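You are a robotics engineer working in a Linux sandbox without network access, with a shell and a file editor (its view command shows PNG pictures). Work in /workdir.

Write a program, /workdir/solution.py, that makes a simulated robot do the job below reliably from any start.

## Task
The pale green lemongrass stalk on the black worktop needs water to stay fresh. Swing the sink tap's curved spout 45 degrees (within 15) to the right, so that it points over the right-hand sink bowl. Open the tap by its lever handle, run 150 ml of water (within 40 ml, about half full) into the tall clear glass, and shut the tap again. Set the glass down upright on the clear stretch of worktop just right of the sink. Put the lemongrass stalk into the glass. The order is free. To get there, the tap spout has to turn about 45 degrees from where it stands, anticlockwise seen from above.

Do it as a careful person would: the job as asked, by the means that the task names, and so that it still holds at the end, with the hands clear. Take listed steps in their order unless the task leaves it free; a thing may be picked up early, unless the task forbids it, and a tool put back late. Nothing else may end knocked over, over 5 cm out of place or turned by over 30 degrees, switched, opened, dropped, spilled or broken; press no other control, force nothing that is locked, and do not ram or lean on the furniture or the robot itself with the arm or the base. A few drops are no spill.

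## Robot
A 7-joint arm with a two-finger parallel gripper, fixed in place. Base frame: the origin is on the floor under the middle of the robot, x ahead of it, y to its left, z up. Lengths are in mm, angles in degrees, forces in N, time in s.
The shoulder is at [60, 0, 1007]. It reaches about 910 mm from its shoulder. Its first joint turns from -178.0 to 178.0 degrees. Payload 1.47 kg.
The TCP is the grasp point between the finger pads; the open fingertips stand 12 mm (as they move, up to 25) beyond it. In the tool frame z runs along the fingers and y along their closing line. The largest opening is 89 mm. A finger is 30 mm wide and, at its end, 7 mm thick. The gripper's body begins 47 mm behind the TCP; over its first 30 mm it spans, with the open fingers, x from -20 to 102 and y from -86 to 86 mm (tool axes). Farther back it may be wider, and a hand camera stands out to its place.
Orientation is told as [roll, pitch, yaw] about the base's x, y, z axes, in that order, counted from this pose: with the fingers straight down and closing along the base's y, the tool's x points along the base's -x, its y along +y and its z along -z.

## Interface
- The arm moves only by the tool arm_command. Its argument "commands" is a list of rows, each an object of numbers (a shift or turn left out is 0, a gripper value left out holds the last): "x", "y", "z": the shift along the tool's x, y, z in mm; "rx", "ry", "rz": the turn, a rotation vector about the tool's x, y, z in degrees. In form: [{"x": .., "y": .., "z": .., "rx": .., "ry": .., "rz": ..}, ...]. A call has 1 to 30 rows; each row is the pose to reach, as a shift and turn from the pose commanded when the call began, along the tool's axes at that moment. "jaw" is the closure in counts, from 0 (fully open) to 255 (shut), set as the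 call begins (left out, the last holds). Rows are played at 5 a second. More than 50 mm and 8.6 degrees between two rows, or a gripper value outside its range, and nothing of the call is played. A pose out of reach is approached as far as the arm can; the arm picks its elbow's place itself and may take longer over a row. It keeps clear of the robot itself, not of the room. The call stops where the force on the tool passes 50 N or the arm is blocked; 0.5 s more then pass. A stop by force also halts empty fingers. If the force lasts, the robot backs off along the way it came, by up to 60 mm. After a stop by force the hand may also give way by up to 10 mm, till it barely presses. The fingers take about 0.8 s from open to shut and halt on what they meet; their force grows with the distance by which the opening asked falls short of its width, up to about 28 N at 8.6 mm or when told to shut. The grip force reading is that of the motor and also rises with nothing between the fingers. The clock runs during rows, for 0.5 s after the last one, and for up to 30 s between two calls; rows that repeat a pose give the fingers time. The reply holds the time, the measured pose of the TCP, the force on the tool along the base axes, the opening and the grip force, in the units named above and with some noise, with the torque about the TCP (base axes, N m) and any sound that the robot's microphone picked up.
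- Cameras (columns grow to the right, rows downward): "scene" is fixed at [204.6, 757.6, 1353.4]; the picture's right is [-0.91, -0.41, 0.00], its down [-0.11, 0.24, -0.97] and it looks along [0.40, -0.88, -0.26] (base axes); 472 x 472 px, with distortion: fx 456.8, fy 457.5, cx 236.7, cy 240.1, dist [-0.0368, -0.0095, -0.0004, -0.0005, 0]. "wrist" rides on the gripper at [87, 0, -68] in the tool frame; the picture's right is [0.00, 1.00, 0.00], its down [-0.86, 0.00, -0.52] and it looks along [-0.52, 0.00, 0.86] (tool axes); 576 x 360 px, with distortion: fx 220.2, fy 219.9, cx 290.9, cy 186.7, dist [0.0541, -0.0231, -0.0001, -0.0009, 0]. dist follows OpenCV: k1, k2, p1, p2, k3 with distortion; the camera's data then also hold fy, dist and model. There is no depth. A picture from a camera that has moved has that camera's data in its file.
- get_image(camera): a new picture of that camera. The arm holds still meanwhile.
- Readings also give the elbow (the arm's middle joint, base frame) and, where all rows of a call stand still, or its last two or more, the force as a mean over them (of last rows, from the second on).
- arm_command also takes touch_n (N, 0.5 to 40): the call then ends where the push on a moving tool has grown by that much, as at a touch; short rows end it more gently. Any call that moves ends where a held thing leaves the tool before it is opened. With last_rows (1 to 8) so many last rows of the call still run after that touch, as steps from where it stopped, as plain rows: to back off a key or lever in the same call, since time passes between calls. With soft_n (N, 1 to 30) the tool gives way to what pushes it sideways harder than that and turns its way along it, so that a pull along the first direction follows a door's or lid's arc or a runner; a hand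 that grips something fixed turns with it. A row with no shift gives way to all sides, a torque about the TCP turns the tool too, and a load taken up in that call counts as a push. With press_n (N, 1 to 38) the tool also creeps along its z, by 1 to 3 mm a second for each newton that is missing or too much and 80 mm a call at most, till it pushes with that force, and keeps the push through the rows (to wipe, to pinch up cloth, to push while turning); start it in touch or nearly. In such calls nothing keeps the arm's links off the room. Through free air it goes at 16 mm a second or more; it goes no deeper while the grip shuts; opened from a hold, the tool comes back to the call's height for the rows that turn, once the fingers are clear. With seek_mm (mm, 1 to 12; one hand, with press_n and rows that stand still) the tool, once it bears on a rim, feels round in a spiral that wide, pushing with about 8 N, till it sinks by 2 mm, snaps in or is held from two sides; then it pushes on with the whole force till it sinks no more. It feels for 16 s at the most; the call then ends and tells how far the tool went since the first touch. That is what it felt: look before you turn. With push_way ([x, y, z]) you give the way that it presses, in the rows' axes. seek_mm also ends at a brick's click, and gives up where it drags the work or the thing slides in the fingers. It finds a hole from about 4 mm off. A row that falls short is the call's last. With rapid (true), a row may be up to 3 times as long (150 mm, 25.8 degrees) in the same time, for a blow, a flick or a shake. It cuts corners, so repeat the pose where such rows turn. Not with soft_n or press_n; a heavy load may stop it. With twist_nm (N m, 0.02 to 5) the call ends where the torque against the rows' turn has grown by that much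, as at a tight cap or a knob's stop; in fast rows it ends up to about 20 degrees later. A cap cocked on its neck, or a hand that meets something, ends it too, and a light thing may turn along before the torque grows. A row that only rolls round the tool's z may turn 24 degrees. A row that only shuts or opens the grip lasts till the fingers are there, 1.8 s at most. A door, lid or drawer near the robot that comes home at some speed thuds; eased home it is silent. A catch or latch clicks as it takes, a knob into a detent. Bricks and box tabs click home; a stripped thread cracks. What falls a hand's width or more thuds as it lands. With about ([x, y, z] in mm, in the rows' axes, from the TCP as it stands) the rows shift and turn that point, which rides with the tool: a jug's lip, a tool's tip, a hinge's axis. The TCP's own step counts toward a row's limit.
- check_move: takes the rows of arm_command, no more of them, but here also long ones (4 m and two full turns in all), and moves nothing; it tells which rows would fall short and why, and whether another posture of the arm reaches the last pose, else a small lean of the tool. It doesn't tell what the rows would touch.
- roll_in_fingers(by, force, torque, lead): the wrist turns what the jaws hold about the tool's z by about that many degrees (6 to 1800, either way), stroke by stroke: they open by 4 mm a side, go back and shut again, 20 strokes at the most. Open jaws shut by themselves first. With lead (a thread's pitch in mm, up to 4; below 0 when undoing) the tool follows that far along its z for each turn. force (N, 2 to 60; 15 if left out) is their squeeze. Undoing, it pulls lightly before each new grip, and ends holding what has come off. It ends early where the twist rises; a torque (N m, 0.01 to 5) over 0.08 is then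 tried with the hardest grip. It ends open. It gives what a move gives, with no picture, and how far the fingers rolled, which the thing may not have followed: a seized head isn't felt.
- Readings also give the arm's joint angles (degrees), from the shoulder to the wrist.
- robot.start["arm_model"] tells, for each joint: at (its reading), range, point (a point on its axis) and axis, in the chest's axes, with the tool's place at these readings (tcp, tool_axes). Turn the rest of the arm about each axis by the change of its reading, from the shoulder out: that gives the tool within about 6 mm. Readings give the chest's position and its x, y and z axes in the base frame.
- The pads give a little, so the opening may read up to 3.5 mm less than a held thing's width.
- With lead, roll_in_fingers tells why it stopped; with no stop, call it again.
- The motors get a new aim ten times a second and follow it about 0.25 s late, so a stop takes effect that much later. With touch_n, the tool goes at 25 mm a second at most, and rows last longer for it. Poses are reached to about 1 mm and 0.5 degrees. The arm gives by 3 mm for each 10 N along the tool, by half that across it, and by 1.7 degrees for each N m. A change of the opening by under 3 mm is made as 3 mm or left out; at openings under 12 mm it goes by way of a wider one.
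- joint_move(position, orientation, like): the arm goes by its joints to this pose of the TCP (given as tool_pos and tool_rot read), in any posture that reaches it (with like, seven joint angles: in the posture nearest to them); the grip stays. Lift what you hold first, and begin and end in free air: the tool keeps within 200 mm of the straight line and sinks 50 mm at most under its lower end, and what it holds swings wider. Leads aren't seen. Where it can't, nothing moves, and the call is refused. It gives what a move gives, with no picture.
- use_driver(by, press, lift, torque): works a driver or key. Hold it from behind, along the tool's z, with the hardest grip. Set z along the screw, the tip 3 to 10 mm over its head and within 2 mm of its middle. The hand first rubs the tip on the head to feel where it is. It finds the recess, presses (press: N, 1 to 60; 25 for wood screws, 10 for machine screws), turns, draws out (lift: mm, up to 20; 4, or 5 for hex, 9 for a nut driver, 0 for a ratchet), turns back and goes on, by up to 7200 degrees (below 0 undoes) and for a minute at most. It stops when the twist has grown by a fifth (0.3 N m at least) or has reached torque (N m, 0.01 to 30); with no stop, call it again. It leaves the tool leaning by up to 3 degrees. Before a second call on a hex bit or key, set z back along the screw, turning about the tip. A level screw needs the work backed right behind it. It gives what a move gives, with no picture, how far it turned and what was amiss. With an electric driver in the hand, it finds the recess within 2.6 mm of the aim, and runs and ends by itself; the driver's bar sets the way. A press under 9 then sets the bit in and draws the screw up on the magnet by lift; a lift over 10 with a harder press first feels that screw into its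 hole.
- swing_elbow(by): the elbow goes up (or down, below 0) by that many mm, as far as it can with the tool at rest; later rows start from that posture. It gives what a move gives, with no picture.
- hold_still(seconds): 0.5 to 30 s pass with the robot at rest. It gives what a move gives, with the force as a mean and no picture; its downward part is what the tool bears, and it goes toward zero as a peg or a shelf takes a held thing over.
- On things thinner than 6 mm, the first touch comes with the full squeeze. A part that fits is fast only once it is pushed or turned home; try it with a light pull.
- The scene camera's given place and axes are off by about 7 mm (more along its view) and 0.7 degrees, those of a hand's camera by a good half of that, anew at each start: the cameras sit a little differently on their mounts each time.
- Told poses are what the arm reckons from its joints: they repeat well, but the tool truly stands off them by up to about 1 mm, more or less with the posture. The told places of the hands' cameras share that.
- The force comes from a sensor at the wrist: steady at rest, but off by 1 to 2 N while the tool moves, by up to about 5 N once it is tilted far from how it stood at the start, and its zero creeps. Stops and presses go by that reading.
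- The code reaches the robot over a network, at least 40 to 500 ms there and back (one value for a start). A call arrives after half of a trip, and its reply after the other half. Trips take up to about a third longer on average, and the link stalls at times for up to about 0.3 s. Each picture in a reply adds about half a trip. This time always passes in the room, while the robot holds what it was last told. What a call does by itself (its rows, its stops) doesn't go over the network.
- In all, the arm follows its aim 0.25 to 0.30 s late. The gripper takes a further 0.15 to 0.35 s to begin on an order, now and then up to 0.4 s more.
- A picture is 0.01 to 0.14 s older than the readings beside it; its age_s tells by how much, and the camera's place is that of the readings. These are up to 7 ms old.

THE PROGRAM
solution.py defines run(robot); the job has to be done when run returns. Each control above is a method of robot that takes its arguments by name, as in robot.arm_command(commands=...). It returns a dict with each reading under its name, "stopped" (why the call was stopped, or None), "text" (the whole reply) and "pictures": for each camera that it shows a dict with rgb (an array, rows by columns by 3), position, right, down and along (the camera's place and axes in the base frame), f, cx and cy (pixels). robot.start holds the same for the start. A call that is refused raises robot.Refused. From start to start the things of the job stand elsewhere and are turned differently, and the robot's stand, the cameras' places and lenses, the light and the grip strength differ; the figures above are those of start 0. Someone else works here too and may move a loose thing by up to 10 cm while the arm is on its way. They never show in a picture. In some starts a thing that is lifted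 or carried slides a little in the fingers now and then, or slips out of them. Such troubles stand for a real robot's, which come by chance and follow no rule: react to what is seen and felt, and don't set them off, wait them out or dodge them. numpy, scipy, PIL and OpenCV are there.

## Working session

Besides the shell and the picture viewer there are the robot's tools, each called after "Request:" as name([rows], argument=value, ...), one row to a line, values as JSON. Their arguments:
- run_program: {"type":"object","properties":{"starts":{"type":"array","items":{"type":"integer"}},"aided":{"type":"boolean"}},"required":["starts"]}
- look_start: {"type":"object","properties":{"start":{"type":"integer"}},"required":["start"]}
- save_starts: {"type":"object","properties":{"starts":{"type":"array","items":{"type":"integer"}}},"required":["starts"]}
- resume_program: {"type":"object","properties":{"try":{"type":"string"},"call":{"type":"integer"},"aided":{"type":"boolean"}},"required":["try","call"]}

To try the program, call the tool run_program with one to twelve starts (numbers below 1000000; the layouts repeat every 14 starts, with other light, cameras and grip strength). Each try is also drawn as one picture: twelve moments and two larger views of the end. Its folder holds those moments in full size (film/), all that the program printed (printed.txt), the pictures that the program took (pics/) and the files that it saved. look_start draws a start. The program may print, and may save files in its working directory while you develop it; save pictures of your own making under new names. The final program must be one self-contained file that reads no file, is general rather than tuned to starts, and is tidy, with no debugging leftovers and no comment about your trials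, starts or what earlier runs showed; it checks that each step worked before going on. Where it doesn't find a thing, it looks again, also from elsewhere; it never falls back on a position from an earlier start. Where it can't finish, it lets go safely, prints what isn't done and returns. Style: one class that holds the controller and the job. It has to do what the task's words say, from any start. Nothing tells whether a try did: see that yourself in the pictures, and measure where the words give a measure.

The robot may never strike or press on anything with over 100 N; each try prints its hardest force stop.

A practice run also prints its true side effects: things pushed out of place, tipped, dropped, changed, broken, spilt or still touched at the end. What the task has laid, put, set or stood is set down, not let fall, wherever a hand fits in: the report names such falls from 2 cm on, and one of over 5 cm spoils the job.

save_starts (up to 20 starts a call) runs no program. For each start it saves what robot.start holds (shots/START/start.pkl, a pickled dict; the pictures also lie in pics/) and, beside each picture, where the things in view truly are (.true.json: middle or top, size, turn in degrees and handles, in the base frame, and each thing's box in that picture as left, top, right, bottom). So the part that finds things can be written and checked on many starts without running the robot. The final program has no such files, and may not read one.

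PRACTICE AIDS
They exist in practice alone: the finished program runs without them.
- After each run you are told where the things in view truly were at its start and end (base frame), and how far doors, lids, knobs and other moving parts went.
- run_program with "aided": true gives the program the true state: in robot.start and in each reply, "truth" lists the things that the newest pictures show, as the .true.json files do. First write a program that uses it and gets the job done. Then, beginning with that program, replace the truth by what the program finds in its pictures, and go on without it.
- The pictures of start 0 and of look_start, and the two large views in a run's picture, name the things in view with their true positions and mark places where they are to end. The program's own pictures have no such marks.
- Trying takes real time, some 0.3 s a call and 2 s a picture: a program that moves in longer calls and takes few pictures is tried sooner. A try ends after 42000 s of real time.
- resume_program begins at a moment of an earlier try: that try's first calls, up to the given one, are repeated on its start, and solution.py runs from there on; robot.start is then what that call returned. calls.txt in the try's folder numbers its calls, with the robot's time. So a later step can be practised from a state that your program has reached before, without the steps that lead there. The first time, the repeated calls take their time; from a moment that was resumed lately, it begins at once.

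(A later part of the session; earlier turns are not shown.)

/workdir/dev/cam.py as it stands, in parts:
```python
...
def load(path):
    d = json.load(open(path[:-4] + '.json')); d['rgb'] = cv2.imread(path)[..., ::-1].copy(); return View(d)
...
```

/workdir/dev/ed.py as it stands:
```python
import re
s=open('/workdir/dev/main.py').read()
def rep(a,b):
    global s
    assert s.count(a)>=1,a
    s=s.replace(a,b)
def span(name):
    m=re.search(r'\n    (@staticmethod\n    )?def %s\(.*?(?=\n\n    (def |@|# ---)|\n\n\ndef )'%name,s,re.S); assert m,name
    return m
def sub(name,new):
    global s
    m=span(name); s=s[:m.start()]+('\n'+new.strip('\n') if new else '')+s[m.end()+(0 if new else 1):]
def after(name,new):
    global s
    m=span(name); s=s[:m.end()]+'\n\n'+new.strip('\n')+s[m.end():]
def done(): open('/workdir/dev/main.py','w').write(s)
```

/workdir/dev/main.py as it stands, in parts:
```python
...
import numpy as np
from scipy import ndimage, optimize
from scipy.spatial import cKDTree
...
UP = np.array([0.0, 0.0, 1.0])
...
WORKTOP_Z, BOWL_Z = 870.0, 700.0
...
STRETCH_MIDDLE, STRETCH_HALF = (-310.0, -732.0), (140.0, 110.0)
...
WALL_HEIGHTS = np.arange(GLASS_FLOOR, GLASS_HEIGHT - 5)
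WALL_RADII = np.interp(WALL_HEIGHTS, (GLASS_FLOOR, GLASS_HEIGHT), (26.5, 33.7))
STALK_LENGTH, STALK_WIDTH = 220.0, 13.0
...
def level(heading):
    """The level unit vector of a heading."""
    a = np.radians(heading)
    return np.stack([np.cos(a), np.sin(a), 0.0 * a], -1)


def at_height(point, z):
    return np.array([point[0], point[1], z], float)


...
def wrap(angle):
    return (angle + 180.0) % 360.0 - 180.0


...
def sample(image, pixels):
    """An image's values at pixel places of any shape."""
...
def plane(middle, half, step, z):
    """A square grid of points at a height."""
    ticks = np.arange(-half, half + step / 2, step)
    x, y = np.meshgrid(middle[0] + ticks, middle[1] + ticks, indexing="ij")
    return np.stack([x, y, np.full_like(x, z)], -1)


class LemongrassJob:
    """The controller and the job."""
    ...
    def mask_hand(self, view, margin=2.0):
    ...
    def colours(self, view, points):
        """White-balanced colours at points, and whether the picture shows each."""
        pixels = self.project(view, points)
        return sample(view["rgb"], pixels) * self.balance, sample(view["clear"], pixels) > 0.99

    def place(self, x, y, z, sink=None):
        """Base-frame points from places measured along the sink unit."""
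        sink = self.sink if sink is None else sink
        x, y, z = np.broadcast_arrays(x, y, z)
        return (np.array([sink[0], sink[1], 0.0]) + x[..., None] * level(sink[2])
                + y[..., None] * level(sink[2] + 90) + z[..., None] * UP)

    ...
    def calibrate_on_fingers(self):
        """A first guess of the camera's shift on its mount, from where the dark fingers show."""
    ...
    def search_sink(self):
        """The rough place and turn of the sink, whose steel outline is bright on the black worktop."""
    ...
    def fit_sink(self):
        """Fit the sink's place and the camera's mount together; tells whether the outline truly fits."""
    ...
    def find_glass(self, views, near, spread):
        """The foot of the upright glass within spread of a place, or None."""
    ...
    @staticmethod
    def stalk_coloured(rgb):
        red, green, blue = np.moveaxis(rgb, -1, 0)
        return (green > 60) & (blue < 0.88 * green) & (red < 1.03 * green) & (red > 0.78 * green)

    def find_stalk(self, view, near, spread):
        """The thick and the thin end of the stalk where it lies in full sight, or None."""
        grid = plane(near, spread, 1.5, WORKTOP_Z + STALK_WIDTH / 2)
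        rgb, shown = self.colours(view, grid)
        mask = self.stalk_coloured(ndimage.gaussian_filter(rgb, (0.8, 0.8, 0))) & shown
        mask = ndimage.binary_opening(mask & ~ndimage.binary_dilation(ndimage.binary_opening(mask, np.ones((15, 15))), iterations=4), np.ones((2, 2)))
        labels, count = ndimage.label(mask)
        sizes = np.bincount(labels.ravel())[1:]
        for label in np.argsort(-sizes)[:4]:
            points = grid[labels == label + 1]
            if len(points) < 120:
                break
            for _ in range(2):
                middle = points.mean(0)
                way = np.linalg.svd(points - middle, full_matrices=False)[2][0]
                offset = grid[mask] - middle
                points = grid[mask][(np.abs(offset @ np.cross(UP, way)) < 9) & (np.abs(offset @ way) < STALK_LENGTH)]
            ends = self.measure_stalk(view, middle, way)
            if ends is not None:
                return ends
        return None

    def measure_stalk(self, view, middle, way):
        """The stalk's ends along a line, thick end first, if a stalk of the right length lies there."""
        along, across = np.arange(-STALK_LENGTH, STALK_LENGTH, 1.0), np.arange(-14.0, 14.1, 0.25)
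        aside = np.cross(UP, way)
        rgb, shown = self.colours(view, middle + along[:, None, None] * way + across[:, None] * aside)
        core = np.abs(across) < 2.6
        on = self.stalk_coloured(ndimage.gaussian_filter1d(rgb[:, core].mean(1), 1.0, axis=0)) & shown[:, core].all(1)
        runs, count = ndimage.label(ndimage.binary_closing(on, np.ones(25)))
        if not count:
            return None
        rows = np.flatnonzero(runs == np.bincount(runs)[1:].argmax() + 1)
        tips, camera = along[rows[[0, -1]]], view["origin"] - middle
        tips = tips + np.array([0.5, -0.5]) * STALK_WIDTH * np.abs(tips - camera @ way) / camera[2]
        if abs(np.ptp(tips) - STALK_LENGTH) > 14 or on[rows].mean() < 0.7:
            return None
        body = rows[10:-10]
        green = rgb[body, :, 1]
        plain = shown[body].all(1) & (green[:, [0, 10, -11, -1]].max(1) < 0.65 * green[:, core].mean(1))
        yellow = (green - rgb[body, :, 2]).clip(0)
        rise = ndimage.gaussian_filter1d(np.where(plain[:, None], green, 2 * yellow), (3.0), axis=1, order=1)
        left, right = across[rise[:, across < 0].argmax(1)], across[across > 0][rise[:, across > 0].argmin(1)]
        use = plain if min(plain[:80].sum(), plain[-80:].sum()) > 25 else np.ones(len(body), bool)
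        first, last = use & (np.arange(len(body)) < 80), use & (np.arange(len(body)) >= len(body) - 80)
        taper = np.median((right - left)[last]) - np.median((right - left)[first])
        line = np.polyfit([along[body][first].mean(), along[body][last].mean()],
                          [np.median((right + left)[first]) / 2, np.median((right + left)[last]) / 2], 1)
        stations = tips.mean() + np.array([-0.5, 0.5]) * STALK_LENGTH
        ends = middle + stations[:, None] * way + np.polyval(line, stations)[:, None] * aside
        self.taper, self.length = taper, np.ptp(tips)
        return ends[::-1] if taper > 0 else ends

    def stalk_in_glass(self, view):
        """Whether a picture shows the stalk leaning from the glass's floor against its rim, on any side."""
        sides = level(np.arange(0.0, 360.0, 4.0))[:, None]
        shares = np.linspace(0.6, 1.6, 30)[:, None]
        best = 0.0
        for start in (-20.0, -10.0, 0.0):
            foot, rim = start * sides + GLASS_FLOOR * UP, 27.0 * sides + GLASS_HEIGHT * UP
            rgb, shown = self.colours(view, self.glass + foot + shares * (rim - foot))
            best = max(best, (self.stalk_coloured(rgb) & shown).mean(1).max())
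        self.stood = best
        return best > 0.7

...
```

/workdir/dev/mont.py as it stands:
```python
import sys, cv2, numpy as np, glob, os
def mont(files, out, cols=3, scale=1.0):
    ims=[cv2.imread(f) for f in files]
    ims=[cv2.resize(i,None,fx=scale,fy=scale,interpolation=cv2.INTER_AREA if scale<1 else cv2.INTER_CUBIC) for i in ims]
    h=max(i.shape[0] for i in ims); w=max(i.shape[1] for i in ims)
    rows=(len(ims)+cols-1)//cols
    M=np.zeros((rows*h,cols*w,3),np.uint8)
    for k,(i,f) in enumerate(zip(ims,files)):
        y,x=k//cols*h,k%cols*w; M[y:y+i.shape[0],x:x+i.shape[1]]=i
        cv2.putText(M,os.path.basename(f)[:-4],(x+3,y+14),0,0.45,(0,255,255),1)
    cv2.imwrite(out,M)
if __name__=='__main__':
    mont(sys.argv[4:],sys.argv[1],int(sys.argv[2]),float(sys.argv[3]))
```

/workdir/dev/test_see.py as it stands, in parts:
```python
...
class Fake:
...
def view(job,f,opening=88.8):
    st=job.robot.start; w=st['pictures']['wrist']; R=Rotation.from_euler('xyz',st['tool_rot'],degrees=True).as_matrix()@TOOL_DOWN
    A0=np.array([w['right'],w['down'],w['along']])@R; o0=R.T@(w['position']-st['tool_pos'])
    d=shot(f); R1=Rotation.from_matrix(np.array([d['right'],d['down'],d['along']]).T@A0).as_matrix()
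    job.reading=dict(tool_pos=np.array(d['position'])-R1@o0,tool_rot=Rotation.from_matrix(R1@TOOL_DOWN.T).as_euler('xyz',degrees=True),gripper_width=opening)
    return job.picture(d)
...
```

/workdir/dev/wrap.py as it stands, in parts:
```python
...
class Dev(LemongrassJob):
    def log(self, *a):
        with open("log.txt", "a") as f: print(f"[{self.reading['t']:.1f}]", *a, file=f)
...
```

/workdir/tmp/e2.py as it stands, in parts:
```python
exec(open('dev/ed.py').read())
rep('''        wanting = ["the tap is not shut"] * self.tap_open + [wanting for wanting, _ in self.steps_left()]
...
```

View /workdir/tmp/m.png

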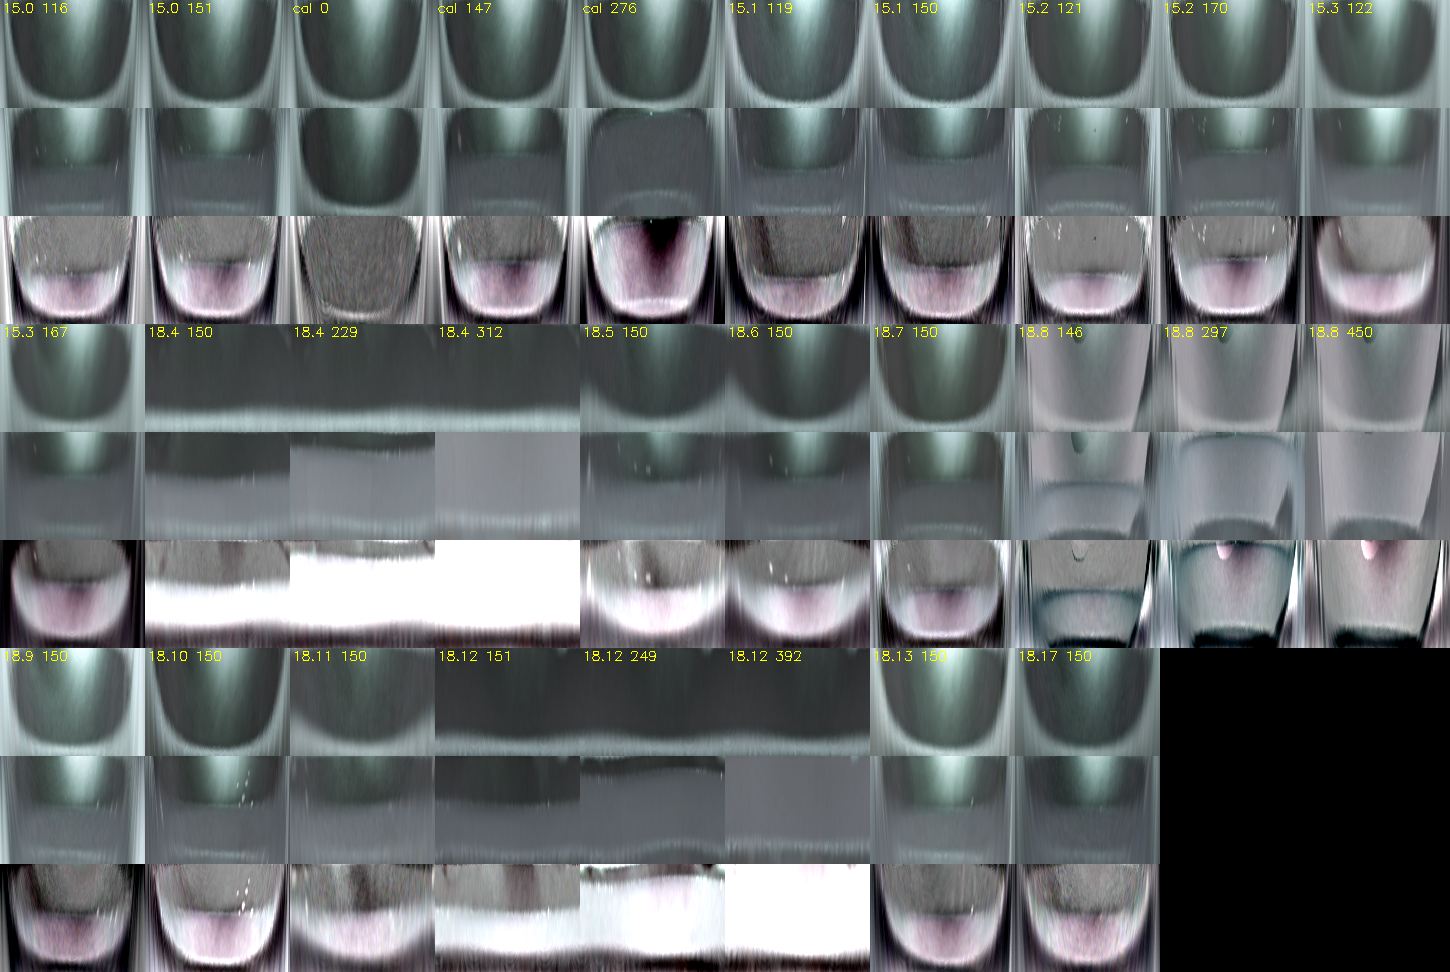

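```bash
cd /workdir && cat > dev/lev4.py <<'E'
exec(open('dev/main.py').read())
import pickle
for tag,w,a,b in pickle.load(open('tmp/lev.pkl','rb')):
    o=''
    for half,sg in ((24,2.0),(30,2.0),(24,3.0)):
        d=np.log((b+12)/(a+12))[:,72-half:73+half]; d=d+2*(d-d.mean(-1,keepdims=True))
        g=np.linalg.norm(ndimage.gaussian_filter(d,(sg,2.0,0),order=(1,0,0)),axis=-1); p=np.median(g,1)
        p[WALL_HEIGHTS<36]=0; p[WALL_HEIGHTS>116]=0; k=p.argmax(); q=p.copy(); q[max(k-9,0):k+10]=0
        o+=' | %3.0f pk %.3f 2nd %.3f@%3d'%(np.pi*(WALL_RADII[:k]**2).sum()/1000,p[k],q.max(),WALL_HEIGHTS[q.argmax()])
    print('%6s %3d'%(tag,w),o)
E
python3 dev/lev4.py; grep -E "STALK|STEP" runs/018_start9/log.txt | cut -c1-120; python3 dev/mont.py tmp/m.png 3 1 $(ls runs/018_start9/pics/*wrist.png | sed -n '3,5p;9,17p')
```

```text
  15.0 116  | 118 pk 0.035 2nd 0.022@ 50 | 116 pk 0.036 2nd 0.020@ 49 | 116 pk 0.030 2nd 0.022@ 49
  15.0 151  | 152 pk 0.029 2nd 0.020@ 54 | 152 pk 0.030 2nd 0.020@ 62 | 149 pk 0.025 2nd 0.019@ 81
   cal   0  |  92 pk 0.010 2nd 0.010@ 40 |  66 pk 0.009 2nd 0.009@ 50 |  68 pk 0.007 2nd 0.006@ 51
   cal 147  | 141 pk 0.029 2nd 0.022@ 80 | 155 pk 0.031 2nd 0.022@ 63 | 152 pk 0.025 2nd 0.020@ 62
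   cal 276  |  61 pk 0.073 2nd 0.073@116 |  58 pk 0.071 2nd 0.057@115 | 288 pk 0.058 2nd 0.056@ 38
  15.1 119  | 113 pk 0.055 2nd 0.028@ 48 | 113 pk 0.062 2nd 0.028@ 48 | 107 pk 0.042 2nd 0.023@ 46
  15.1 150  | 141 pk 0.055 2nd 0.022@ 58 | 143 pk 0.059 2nd 0.027@ 59 | 138 pk 0.044 2nd 0.021@ 57
  15.2 121  | 124 pk 0.044 2nd 0.025@ 52 | 124 pk 0.044 2nd 0.025@ 52 | 121 pk 0.033 2nd 0.022@ 51
  15.2 170  | 146 pk 0.034 2nd 0.032@ 84 | 146 pk 0.034 2nd 0.027@ 84 | 146 pk 0.028 2nd 0.025@ 85
  15.3 122  | 118 pk 0.049 2nd 0.020@ 50 | 118 pk 0.050 2nd 0.020@ 50 | 118 pk 0.040 2nd 0.019@ 50
  15.3 167  | 164 pk 0.046 2nd 0.020@ 66 | 164 pk 0.049 2nd 0.019@ 66 | 161 pk 0.037 2nd 0.018@ 86
  18.4 150  | 152 pk 0.091 2nd 0.081@ 36 | 155 pk 0.089 2nd 0.081@ 36 | 152 pk 0.080 2nd 0.077@ 36
  18.4 229  | 241 pk 0.121 2nd 0.072@ 36 | 241 pk 0.120 2nd 0.072@ 36 | 238 pk 0.095 2nd 0.068@ 36
  18.4 312  |  56 pk 0.056 2nd 0.006@111 |  56 pk 0.057 2nd 0.005@112 |  56 pk 0.058 2nd 0.005@106
  18.5 150  | 146 pk 0.095 2nd 0.022@ 60 | 143 pk 0.090 2nd 0.023@ 59 | 146 pk 0.080 2nd 0.022@ 60
  18.6 150  | 155 pk 0.053 2nd 0.028@ 63 | 152 pk 0.057 2nd 0.025@ 62 | 149 pk 0.043 2nd 0.024@ 61
  18.7 150  | 132 pk 0.033 2nd 0.029@ 78 | 132 pk 0.033 2nd 0.023@ 79 | 127 pk 0.028 2nd 0.025@ 79
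  18.8 146  | 129 pk 0.047 2nd 0.022@ 74 | 149 pk 0.045 2nd 0.028@ 61 | 127 pk 0.036 2nd 0.028@ 73
  18.8 297  | 277 pk 0.055 2nd 0.029@ 36 | 277 pk 0.053 2nd 0.025@ 36 | 274 pk 0.041 2nd 0.035@ 36
  18.8 450  | 241 pk 0.019 2nd 0.019@ 36 |  56 pk 0.019 2nd 0.016@103 |  56 pk 0.026 2nd 0.018@101
  18.9 150  | 143 pk 0.041 2nd 0.025@ 79 | 143 pk 0.042 2nd 0.023@ 58 | 141 pk 0.031 2nd 0.025@ 78
 18.10 150  | 149 pk 0.073 2nd 0.027@ 61 | 152 pk 0.068 2nd 0.028@ 62 | 149 pk 0.049 2nd 0.025@ 61
 18.11 150  | 149 pk 0.079 2nd 0.030@ 61 | 152 pk 0.078 2nd 0.031@ 62 | 149 pk 0.071 2nd 0.029@ 61
 18.12 151  | 149 pk 0.087 2nd 0.025@ 61 | 149 pk 0.087 2nd 0.023@ 61 | 149 pk 0.070 2nd 0.026@ 36
 18.12 249  | 257 pk 0.086 2nd 0.030@ 96 | 257 pk 0.086 2nd 0.029@ 96 | 254 pk 0.070 2nd 0.028@ 95
 18.12 392  |  58 pk 0.024 2nd 0.008@116 |  58 pk 0.024 2nd 0.008@116 |  61 pk 0.013 2nd 0.008@110
 18.13 150  | 141 pk 0.040 2nd 0.021@ 58 | 141 pk 0.039 2nd 0.021@ 58 | 138 pk 0.036 2nd 0.020@ 55
 18.17 150  | 141 pk 0.051 2nd 0.024@ 78 | 143 pk 0.060 2nd 0.024@ 59 | 141 pk 0.042 2nd 0.022@ 58
[0.0] STEP survey
[12.3] STALK None
[12.3] STALK None
[12.3] STALK None
[12.3] STEP swing_spout
[39.0] STEP fill_glass
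[118.3] STEP set_glass_on_worktop
[128.6] STALK None
[131.3] STALK None
[134.5] STALK None
[136.7] STALK None
[136.7] STEP FAILED set_glass_on_worktop
[136.7] STEP let_go
[136.7] STEP set_glass_on_worktop
[139.5] STALK None
[144.4] STALK None
[147.0] STALK None
[149.3] STALK (array([ 331. , -576.8,  876.5]), 81, 4.125, 217)
[191.0] STEP stand_stalk_in_glass
[199.1] STALK (array([ 326.9, -578.5,  876.5]), -97, -3.125, 217)
[208.2] STALK (array([ 327.1, -581.2,  876.5]), -97, -2.25, 215)
```

View /workdir/tmp/m.png

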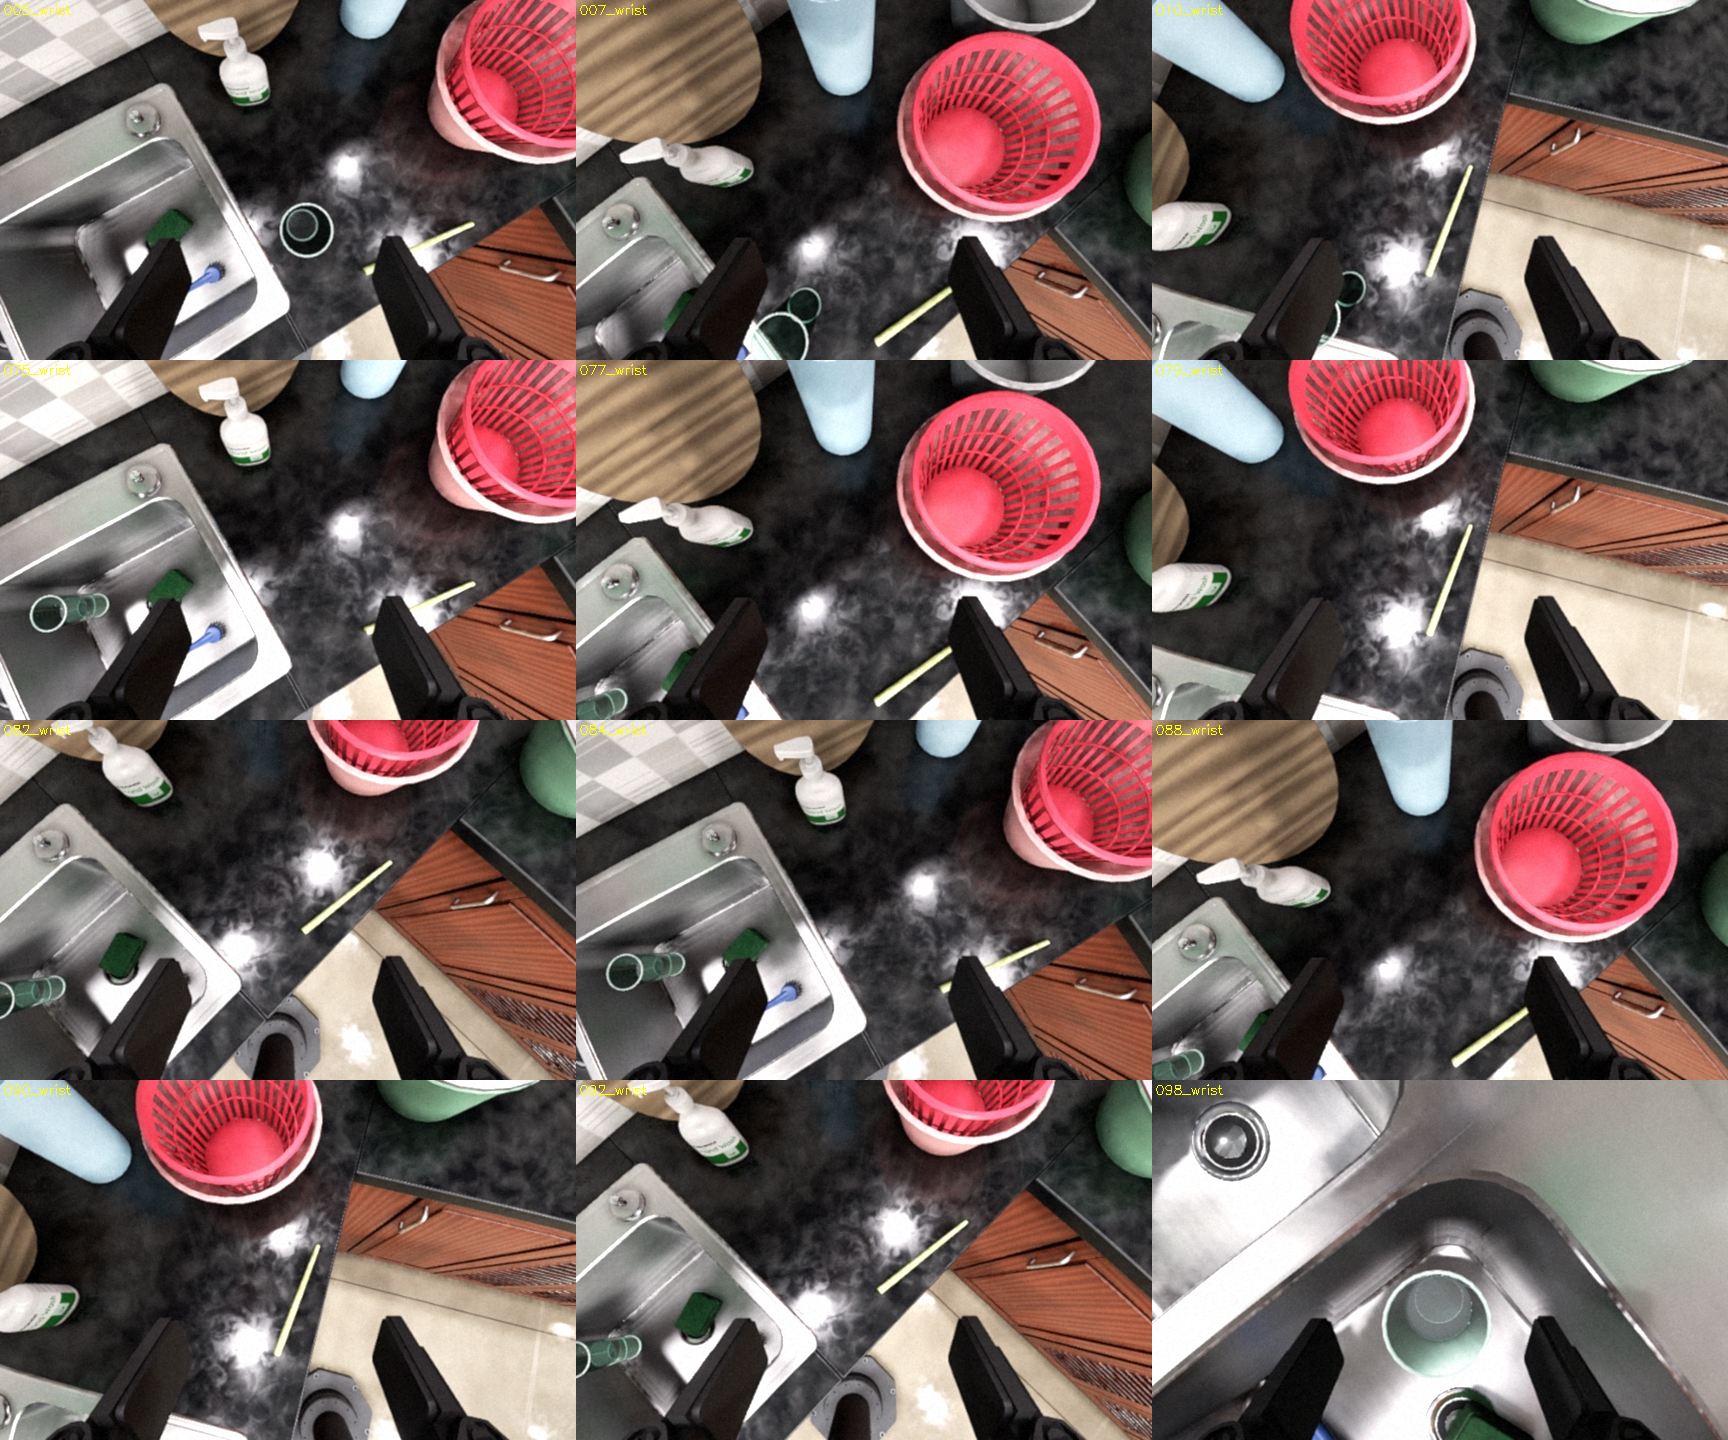

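```bash
cd /workdir && cat > dev/data.py <<'E'
"""cached runs: job (calibrated), views, and the true stalk / glass at each picture, from log.txt"""
exec(open('/workdir/dev/test_see.py').read().split("\nif __name__")[0])
import re,os
def load(run):
    i=int(re.search(r'start(\d+)',run).group(1)); job=LemongrassJob(Fake(i%14)); fs=sorted(glob.glob(run+'/pics/*wrist.png'))
    c='/workdir/tmp/cal_'+os.path.basename(run)+'.pkl'
    ops={}
    if os.path.exists(run+'/views.json'): ops=json.load(open(run+'/views.json'))
    def vw(f):
        v=view(job,f)
        v['name']=os.path.basename(f)[:3]; v['file']=f
        if np.degrees(np.arccos(min(1,-v['tool'][2,2])))<27 and v['tcp'][2]<1010: v['opening']=60.
        return v
    V=[vw(f) for f in fs]
    if os.path.exists(c): job.mount,job.sink,job.balance=pickle.load(open(c,'rb'))
    else:
        job.views=V[:2]; job.calibrate_on_fingers(); job.sink=job.search_sink(); job.fit_sink(); job.views=V[:5]; job.fit_sink(); pickle.dump((job.mount,job.sink,job.balance),open(c,'wb'))
    job.views=V[:5]
    for v in V: job.mask_hand(v)
    T={t['name']:t for t in json.load(open(f'/workdir/shots/{i%14}/pics/000_scene.true.json'))['things']}
    S=T['lemongrass stalk']; job.S=at_height(S['centre'],876.5)+np.outer([-110,110],level(S['yaw'])); job.G=at_height(T['tall glass']['centre'],870)
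    return job,V
E
cat > tmp/a.py <<'E'
exec(open('dev/data.py').read())
for run in sorted(glob.glob('runs/015_*')+glob.glob('runs/018_*')):
    job,V=load(run); C=[]
    for v in V[2:5]:
        p=np.linspace(*job.S,50)[3:-3]; c,sh=job.colours(v,p); C.append(c[sh])
    C=np.concatenate(C); q=lambda x:np.percentile(x,[5,50,95]).round(2).tolist()
    print(run[5:],len(C),'G',np.percentile(C[:,1],[5,50,95]).round(),'R/G',q((C[:,0]/C[:,1]).astype(float)),'B/G',q((C[:,2]/C[:,1]).astype(float)),'bal',(job.balance*100).round())
E
python3 tmp/a.py
```

```text
015_start0 87 G [188. 208. 222.] R/G [0.93, 0.95, 0.96] B/G [0.75, 0.82, 0.87] bal [ 98. 100. 102.]
015_start1 107 G [229. 243. 256.] R/G [0.94, 0.95, 0.97] B/G [0.78, 0.84, 0.9] bal [ 98. 101. 102.]
015_start2 109 G [201. 225. 236.] R/G [0.94, 0.95, 0.96] B/G [0.78, 0.86, 0.9] bal [ 97. 100. 103.]
015_start3 132 G [226. 239. 252.] R/G [0.94, 0.95, 0.96] B/G [0.75, 0.81, 0.87] bal [ 97. 100. 103.]
018_start10 117 G [202. 225. 250.] R/G [0.93, 0.94, 0.95] B/G [0.8, 0.86, 0.9] bal [ 94. 101. 106.]
018_start11 119 G [216. 234. 246.] R/G [0.97, 0.99, 1.0] B/G [0.81, 0.87, 0.9] bal [ 99.  98. 103.]
018_start12 132 G [217. 238. 253.] R/G [0.94, 0.95, 0.96] B/G [0.79, 0.88, 0.91] bal [ 95.  99. 106.]
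018_start13 78 G [220. 244. 252.] R/G [0.95, 0.98, 1.01] B/G [0.72, 0.81, 0.87] bal [100.  99. 101.]
018_start16 115 G [184. 219. 247.] R/G [0.93, 0.94, 0.95] B/G [0.72, 0.81, 0.89] bal [ 98.  99. 103.]
018_start17 132 G [210. 243. 257.] R/G [0.94, 0.96, 0.98] B/G [0.75, 0.8, 0.86] bal [ 99. 101. 101.]
018_start4 93 G [254. 256. 256.] R/G [0.96, 0.97, 0.97] B/G [0.81, 0.87, 0.97] bal [ 97. 100. 102.]
018_start5 132 G [192. 228. 251.] R/G [0.96, 0.97, 1.0] B/G [0.71, 0.78, 0.89] bal [101.  99. 100.]
018_start6 132 G [206. 219. 239.] R/G [0.94, 0.95, 0.96] B/G [0.8, 0.83, 0.9] bal [ 95. 100. 105.]
018_start7 106 G [201. 221. 230.] R/G [0.93, 0.94, 0.95] B/G [0.76, 0.84, 0.88] bal [ 92.  99. 111.]
018_start8 132 G [161. 194. 224.] R/G [0.98, 0.99, 1.01] B/G [0.74, 0.81, 0.88] bal [104.  98.  98.]
018_start9 94 G [240. 253. 254.] R/G [0.96, 0.98, 0.98] B/G [0.77, 0.88, 0.96] bal [ 98.  99. 103.]
```

```bash
cd /workdir && cat > tmp/e3.py <<'E'
exec(open('dev/ed.py').read())
sub('stalk_coloured','''
    @staticmethod
    def lime(rgb):
        """How strongly colours are the stalk's pale yellow-green."""
        red, green, blue = np.moveaxis(rgb, -1, 0)
        return ((green - blue) + 2 * (green - red)).clip(0) * ((green > 100) & (red > 0.85 * green) & (blue < 0.98 * green))

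    def stalk_evidence(self, rgb, gap):
        """How well a line of that colour shows along the first axis (0 to 1), against places a gap beside it."""
        lime = self.lime(rgb)
        return np.clip((lime - np.maximum(np.roll(lime, gap, 1), np.roll(lime, -gap, 1))) / 20, 0, 1)
''')
sub('find_stalk','''
    def find_stalk(self, view, near, spread):
        """The thick and the thin end of the stalk where it lies on the worktop, or None."""
        step = 2.5
        middle = at_height(near, WORKTOP_Z + STALK_WIDTH / 2)
        rgb, shown = self.colours(view, plane(middle, spread, step, middle[2]))
        rgb, centre = rgb * shown[..., None], (len(rgb) - 1) / 2
        square = plane((0.0, 0.0), centre, 1.0, 0.0)
        best = (0.0, None, None)
        for turn in np.arange(0.0, 180.0, 2.5):
            grid = square[..., :1] * level(turn) + square[..., 1:2] * level(turn + 90)
            evidence = self.stalk_evidence(sample(rgb, centre + grid[..., 1::-1]), 5)
            score = cv2.blur(evidence, (3, round(STALK_LENGTH / step)), borderType=cv2.BORDER_CONSTANT)
            peak = np.unravel_index(score.argmax(), score.shape)
            if score[peak] > best[0]:
                best = (score[peak], middle + step * grid[peak], level(turn))
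        self.score = best[0]
        return self.measure_stalk(view, *best[1:]) if best[0] > 0.3 else None
''')
sub('measure_stalk','''
    def measure_stalk(self, view, middle, way):
        """The stalk's ends along a line, thick end first, if a stalk of the right length lies there."""
        along, across = np.arange(-STALK_LENGTH, STALK_LENGTH, 1.0), np.arange(-18.0, 18.1, 0.25)
        aside = np.cross(UP, way)
        rgb, shown = self.colours(view, middle + along[:, None, None] * way + across[:, None] * aside)
        core = np.abs(across) < 4.1
        seen = shown[:, core].all(1)
        on = (self.stalk_evidence(ndimage.gaussian_filter(rgb, (1, 4, 0)), 48)[:, core].max(1) > 0.6) & seen
        runs, count = ndimage.label(ndimage.binary_closing(on | ~seen, np.ones(25)))
        if not count:
            return None
        rows = np.flatnonzero(on & (runs == 1 + np.argmax(ndimage.sum(on, runs, range(1, count + 1)))))
        if len(rows) < 100:
            return None
        tips, camera = along[rows[[0, -1]]], view["origin"] - middle
        tips = tips + np.array([0.5, -0.5]) * STALK_WIDTH * np.abs(tips - camera @ way) / camera[2]
        free = np.array([seen[rows[0] - 6:rows[0]].all(), seen[rows[-1]:rows[-1] + 6].all()])
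        if not free.any() or np.ptp(tips) > STALK_LENGTH + 20 or (free.all() and np.ptp(tips) < STALK_LENGTH - 25):
            return None
        halves = np.array([-0.5, 0.5]) * STALK_LENGTH
        stations = (tips - halves)[free].mean() + halves
        body = rows[6:-6]
        green = rgb[body, :, 1]
        plain = shown[body].all(1) & (green[:, np.abs(across) > 14].max(1) < 0.5 * green[:, core].mean(1))
        rise = ndimage.gaussian_filter1d(np.where(plain[:, None], green, self.lime(rgb[body])), 3.0, axis=1, order=1)
        left, right = across[rise.argmax(1)], across[rise.argmin(1)]
        use = plain if plain.sum() > 50 and np.ptp(along[body][plain]) > 110 else np.ones(len(body), bool)
        taper = stats.theilslopes((right - left)[use], along[body][use])[0]
        line = stats.theilslopes((right + left)[use] / 2, along[body][use], method="joint")
        ends = middle + stations[:, None] * way + (line[1] + line[0] * stations)[:, None] * aside
        self.taper, self.length = taper * 220, np.ptp(tips)
        return ends[::-1] if taper > 0 else ends
''')
rep('from scipy import ndimage, optimize','from scipy import ndimage, optimize, stats')
rep('best = max(best, (self.stalk_coloured(rgb) & shown).mean(1).max())','best = max(best, ((self.lime(rgb) > 12) & shown).mean(1).max())')
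done()
E
python3 tmp/e3.py; cat > dev/test_stalk.py <<'E'
exec(open('/workdir/dev/data.py').read())
def one(run):
    job,V=load(run); o=''; t0=time.time()
    for k,v in enumerate(V):
        wt=abs(v['tcp'][2]-1200)<3 and k>1 and k<len(V)-1; close=v['opening']==60
        if not(wt or close): continue
        e=job.find_stalk(v,job.S.mean(0),240) if close else job.find_stalk(v,job.place(*STRETCH_MIDDLE,WORKTOP_Z),400)
        o+=' |'+('C' if close else '')+v['name']+' %.2f '%job.score
        if e is None: o+='None'; continue
        u=(job.S[1]-job.S[0])/220; d=e.mean(0)-job.S.mean(0); a=wrap(np.degrees(np.arctan2(*(e[1]-e[0])[1::-1])-np.arctan2(u[1],u[0])))
        o+='%.0f,%.0f a%.1f tp%.1f L%.0f'%(d@u,d@np.cross(UP,u),a,abs(job.taper),job.length)
    job.glass=job.find_glass([V[-1]],job.place(*STRETCH_MIDDLE,WORKTOP_Z),360)
    if job.glass is not None: job.stalk_in_glass(V[-1]); o+=' stood %.2f'%job.stood
    return run[5:]+o+' %.1fs'%(time.time()-t0)
if __name__=='__main__':
    from multiprocessing import Pool
    for r in Pool().map(one,sorted(sum([glob.glob(f'runs/{a}_*') for a in sys.argv[1:]],[]))): print(r)
E
python3 dev/test_stalk.py 015 018
```

```text
015_start0 |005 0.55 0,1 a0.4 tp5.3 L119 |007 0.44 None |011 1.00 -0,1 a0.6 tp6.4 L219 |C148 1.00 -2,-0 a0.5 tp6.3 L219 |174 1.00 -130,-231 a35.6 tp2.8 L215 stood 1.00 2.6s
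015_start1 |005 0.87 -1,-1 a-0.1 tp5.5 L184 |007 0.56 1,-1 a-0.1 tp5.5 L113 |009 0.95 -1,-0 a0.2 tp5.8 L203 |C145 1.00 -1,-0 a-0.2 tp6.2 L219 |172 1.00 -235,-148 a13.1 tp1.8 L229 stood 1.00 2.1s
015_start2 |005 0.50 1,-0 a0.3 tp4.2 L105 |007 1.00 0,-0 a0.4 tp6.6 L220 |010 0.99 -1,-1 a0.4 tp5.9 L220 1.9s
015_start3 |006 1.00 0,1 a-0.3 tp5.2 L221 |008 1.00 -1,2 a-0.3 tp5.4 L221 |011 1.00 -1,1 a-0.4 tp5.0 L222 |C148 1.00 -1,1 a-0.3 tp6.2 L221 |175 1.00 None stood 1.00 1.9s
018_start10 |005 1.00 -3,-0 a0.5 tp7.0 L218 |007 0.69 0,-1 a0.4 tp4.3 L134 |010 1.00 -1,-0 a0.4 tp5.5 L220 |C092 1.00 0,-0 a0.3 tp6.1 L218 stood 1.00 2.0s
018_start11 |005 0.71 0,-0 a-0.2 tp8.2 L217 |007 1.00 0,-1 a-0.2 tp5.6 L222 |009 1.00 -2,-1 a-0.3 tp4.8 L221 |C099 1.00 -1,-1 a-0.2 tp6.3 L220 stood 1.00 2.1s
018_start12 |005 1.00 2,-0 a-0.2 tp5.8 L222 |007 1.00 1,-0 a-0.3 tp6.3 L222 |009 1.00 0,-1 a-0.4 tp5.7 L220 |C138 1.00 -0,1 a-0.3 tp6.5 L218 stood 1.00 1.7s
018_start13 |005 0.99 1,-0 a-0.3 tp7.2 L220 |007 0.83 -0,1 a-0.6 tp7.3 L150 |010 0.23 None |C092 0.96 -1,0 a-0.4 tp6.8 L220 |098 1.00 2,-0 a-0.3 tp6.8 L219 |C101 0.99 -2,0 a-0.4 tp6.9 L221 stood 1.00 2.1s
018_start16 |006 0.61 0,1 a0.2 tp5.1 L130 |008 0.99 -0,1 a0.3 tp6.5 L220 |011 1.00 -1,-0 a0.3 tp6.0 L220 |050 0.60 1,1 a0.2 tp5.3 L129 |057 0.59 1,1 a0.2 tp5.4 L128 |065 0.59 1,1 a0.1 tp5.5 L127 |072 0.59 1,1 a0.1 tp5.4 L129 4.1s
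018_start17 |005 1.00 0,-0 a-0.1 tp5.5 L222 |007 1.00 -1,0 a-0.2 tp5.4 L220 |010 1.00 -0,0 a-0.1 tp5.0 L220 |C092 1.00 0,-0 a-0.2 tp6.3 L218 stood 1.00 1.8s
018_start4 |005 0.77 -5,1 a0.5 tp5.6 L163 |007 0.63 None |010 1.00 -1,0 a0.5 tp5.4 L223 |C136 0.96 -1,1 a0.5 tp6.3 L220 stood 1.00 1.7s
018_start5 |005 1.00 0,-0 a0.5 tp5.7 L221 |007 1.00 -0,0 a0.5 tp5.1 L221 |010 0.99 0,0 a0.5 tp5.6 L221 |C091 1.00 -0,1 a0.4 tp6.1 L220 stood 1.00 1.4s
018_start6 |005 1.00 1,-1 a0.2 tp6.6 L221 |007 1.00 -1,-0 a0.3 tp5.4 L221 |009 1.00 0,1 a0.2 tp5.5 L222 |C090 1.00 -0,1 a0.2 tp6.2 L220 stood 1.00 2.2s
018_start7 |005 0.49 -1,1 a-0.2 tp6.2 L102 |007 0.88 -1,2 a-0.2 tp6.6 L184 |009 1.00 -1,1 a-0.1 tp6.3 L220 |C088 1.00 -2,1 a-0.1 tp6.4 L220 |101 0.53 2,1 a0.3 tp6.5 L109 |103 0.92 3,2 a0.3 tp6.6 L192 |105 1.00 2,1 a0.3 tp5.9 L221 |C109 0.99 1,1 a0.3 tp6.7 L219 stood 1.00 4.6s
018_start8 |006 1.00 -1,-0 a0.6 tp6.4 L218 |008 0.99 -2,-1 a0.5 tp5.6 L218 |010 0.97 -1,0 a0.5 tp6.0 L217 1.9s
018_start9 |005 0.45 -2,1 a-0.3 tp7.1 L91 |007 0.69 -2,0 a0.3 tp5.9 L148 |010 0.99 -1,1 a0.2 tp5.9 L221 |075 0.43 -2,1 a-0.5 tp4.9 L92 |077 0.69 -2,0 a0.3 tp5.9 L149 |079 0.95 -1,1 a0.2 tp5.8 L221 |082 1.00 -2,1 a0.2 tp5.5 L221 |084 0.46 -3,1 a-0.1 tp7.9 L91 |088 0.68 -2,0 a0.3 tp5.9 L147 |090 1.00 -1,1 a0.2 tp5.9 L221 |092 0.98 -2,1 a0.2 tp5.4 L219 |C118 1.00 -1,-1 a0.1 tp5.3 L217 |C123 1.00 -1,0 a0.1 tp5.3 L220 stood 1.00 7.3s
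```

```bash
cd /workdir && python3 dev/mont.py tmp/m.png 3 1 $(for i in 5 11 13; do ls runs/018_start$i/pics/*wrist.png | tail -2 | head -1; done); grep -h "grip:" runs/018_start*/log.txt | grep -oE "w (6|7)[0-9.]+ [0-9.]+" | tr '\n' ' '; echo; grep -A12 "stand_stalk_in_glass:9" runs/018_start5/log.txt | grep -v HELD | cut -c1-170 | tail -14
```

```text
w 70.7 22.9 w 70.7 22.1 w 69.2 27.3 w 65.9 27.2 w 65.9 27.4 w 70.8 27.6 w 70.8 27.7 w 65.6 27.3 w 65.6 26.9 w 66.4 26.7 w 71.2 28.3 w 71.2 27.4 w 66.1 27.1 w 66.1 27.3 w 70.8 20.3 w 70.8 20.9 w 66.0 21.7 w 66.0 21.9 w 66.2 20.0 w 65.5 20.6 w 70.7 27.9 w 67.9 24.5 w 67.3 24.7 
[187.0]    TRUE hanging cloth [910.0, -284.0, 1343.0] None None
[187.0] stand_stalk_in_glass:982 8 [ 641.6 -607.6 1194.5] h-46 t76 e0.8 F [-2.4, 1.7, -1.0] w 12.8 11.0 j [-46  41  -1  64   1  -1  -1] 
[188.4] stand_stalk_in_glass:983 3 [ 640.6 -608.8 1174.4] h-46 t76 e0.8 F [-2.3, 1.7, -0.6] w 12.8 11.0 j [-46  42   0  66   1  -4  -1] 
[194.4] stand_stalk_in_glass:986 24 [ 632.  -597.5 1058.6] h-46 t76 e1.3 F [-2.6, 1.5, -0.8] w 12.8 11.8 j [-46  45   0  80   1 -21  -1] 
[199.2] stand_stalk_in_glass:988 24 [ 631.7 -598.  1035.5] h-46 t76 e11.5 F [-2.2, 1.6, 0.0] w 12.8 10.9 j [-46  47   0  80   1 -23  -1] ["stopped in row 20: the force on
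[201.4]    TRUE lemongrass stalk [642.0, -613.0, 987.0] -52.0 69
[201.4] release:591 4 [ 631.7 -598.  1035.5] h-46 t76 e0.0 F [-2.4, 1.7, -0.7] w 50.0 0.1 j [-46  47   0  80   1 -23  -1] 
[203.2] stand_stalk_in_glass:991 5 [ 598.2 -563.1 1047.8] h-46 t76 e0.3 F [-3.0, 1.6, -0.6] w 50.0 0.0 j [-46  37   0  96   0 -29  -1] 
[205.1] stand_stalk_in_glass:992 5 [ 598.3 -563.3 1157.6] h-46 t76 e0.3 F [-2.6, 1.9, -0.9] w 50.0 0.1 j [-46  28   0  91   0 -15   0] 
[207.5] stand_stalk_in_glass:993 8 [ 597.8 -563.3 1177.7] h-46 t40 e0.5 F [-1.7, 1.0, -0.3] w 50.0 0.0 j [-46  42  -1  40   0  58   0] 
[209.7] jump [ 478.7 -388.6 1200.1] h-30 t38 e1.0 j [-24  -8 -20 102   8  48 -18]
[211.8] worktop_views:674 3 [ 480.9 -388.9 1200.2] h-30 t38 e1.2 F [-1.6, 0.8, 0.0] w 88.8 0.0 j [-24  -7 -20 102   9  48 -18] 
[211.8] GLASS [ 630.  -596.5  870. ] 0.76
[211.8] STOOD 1.00
```

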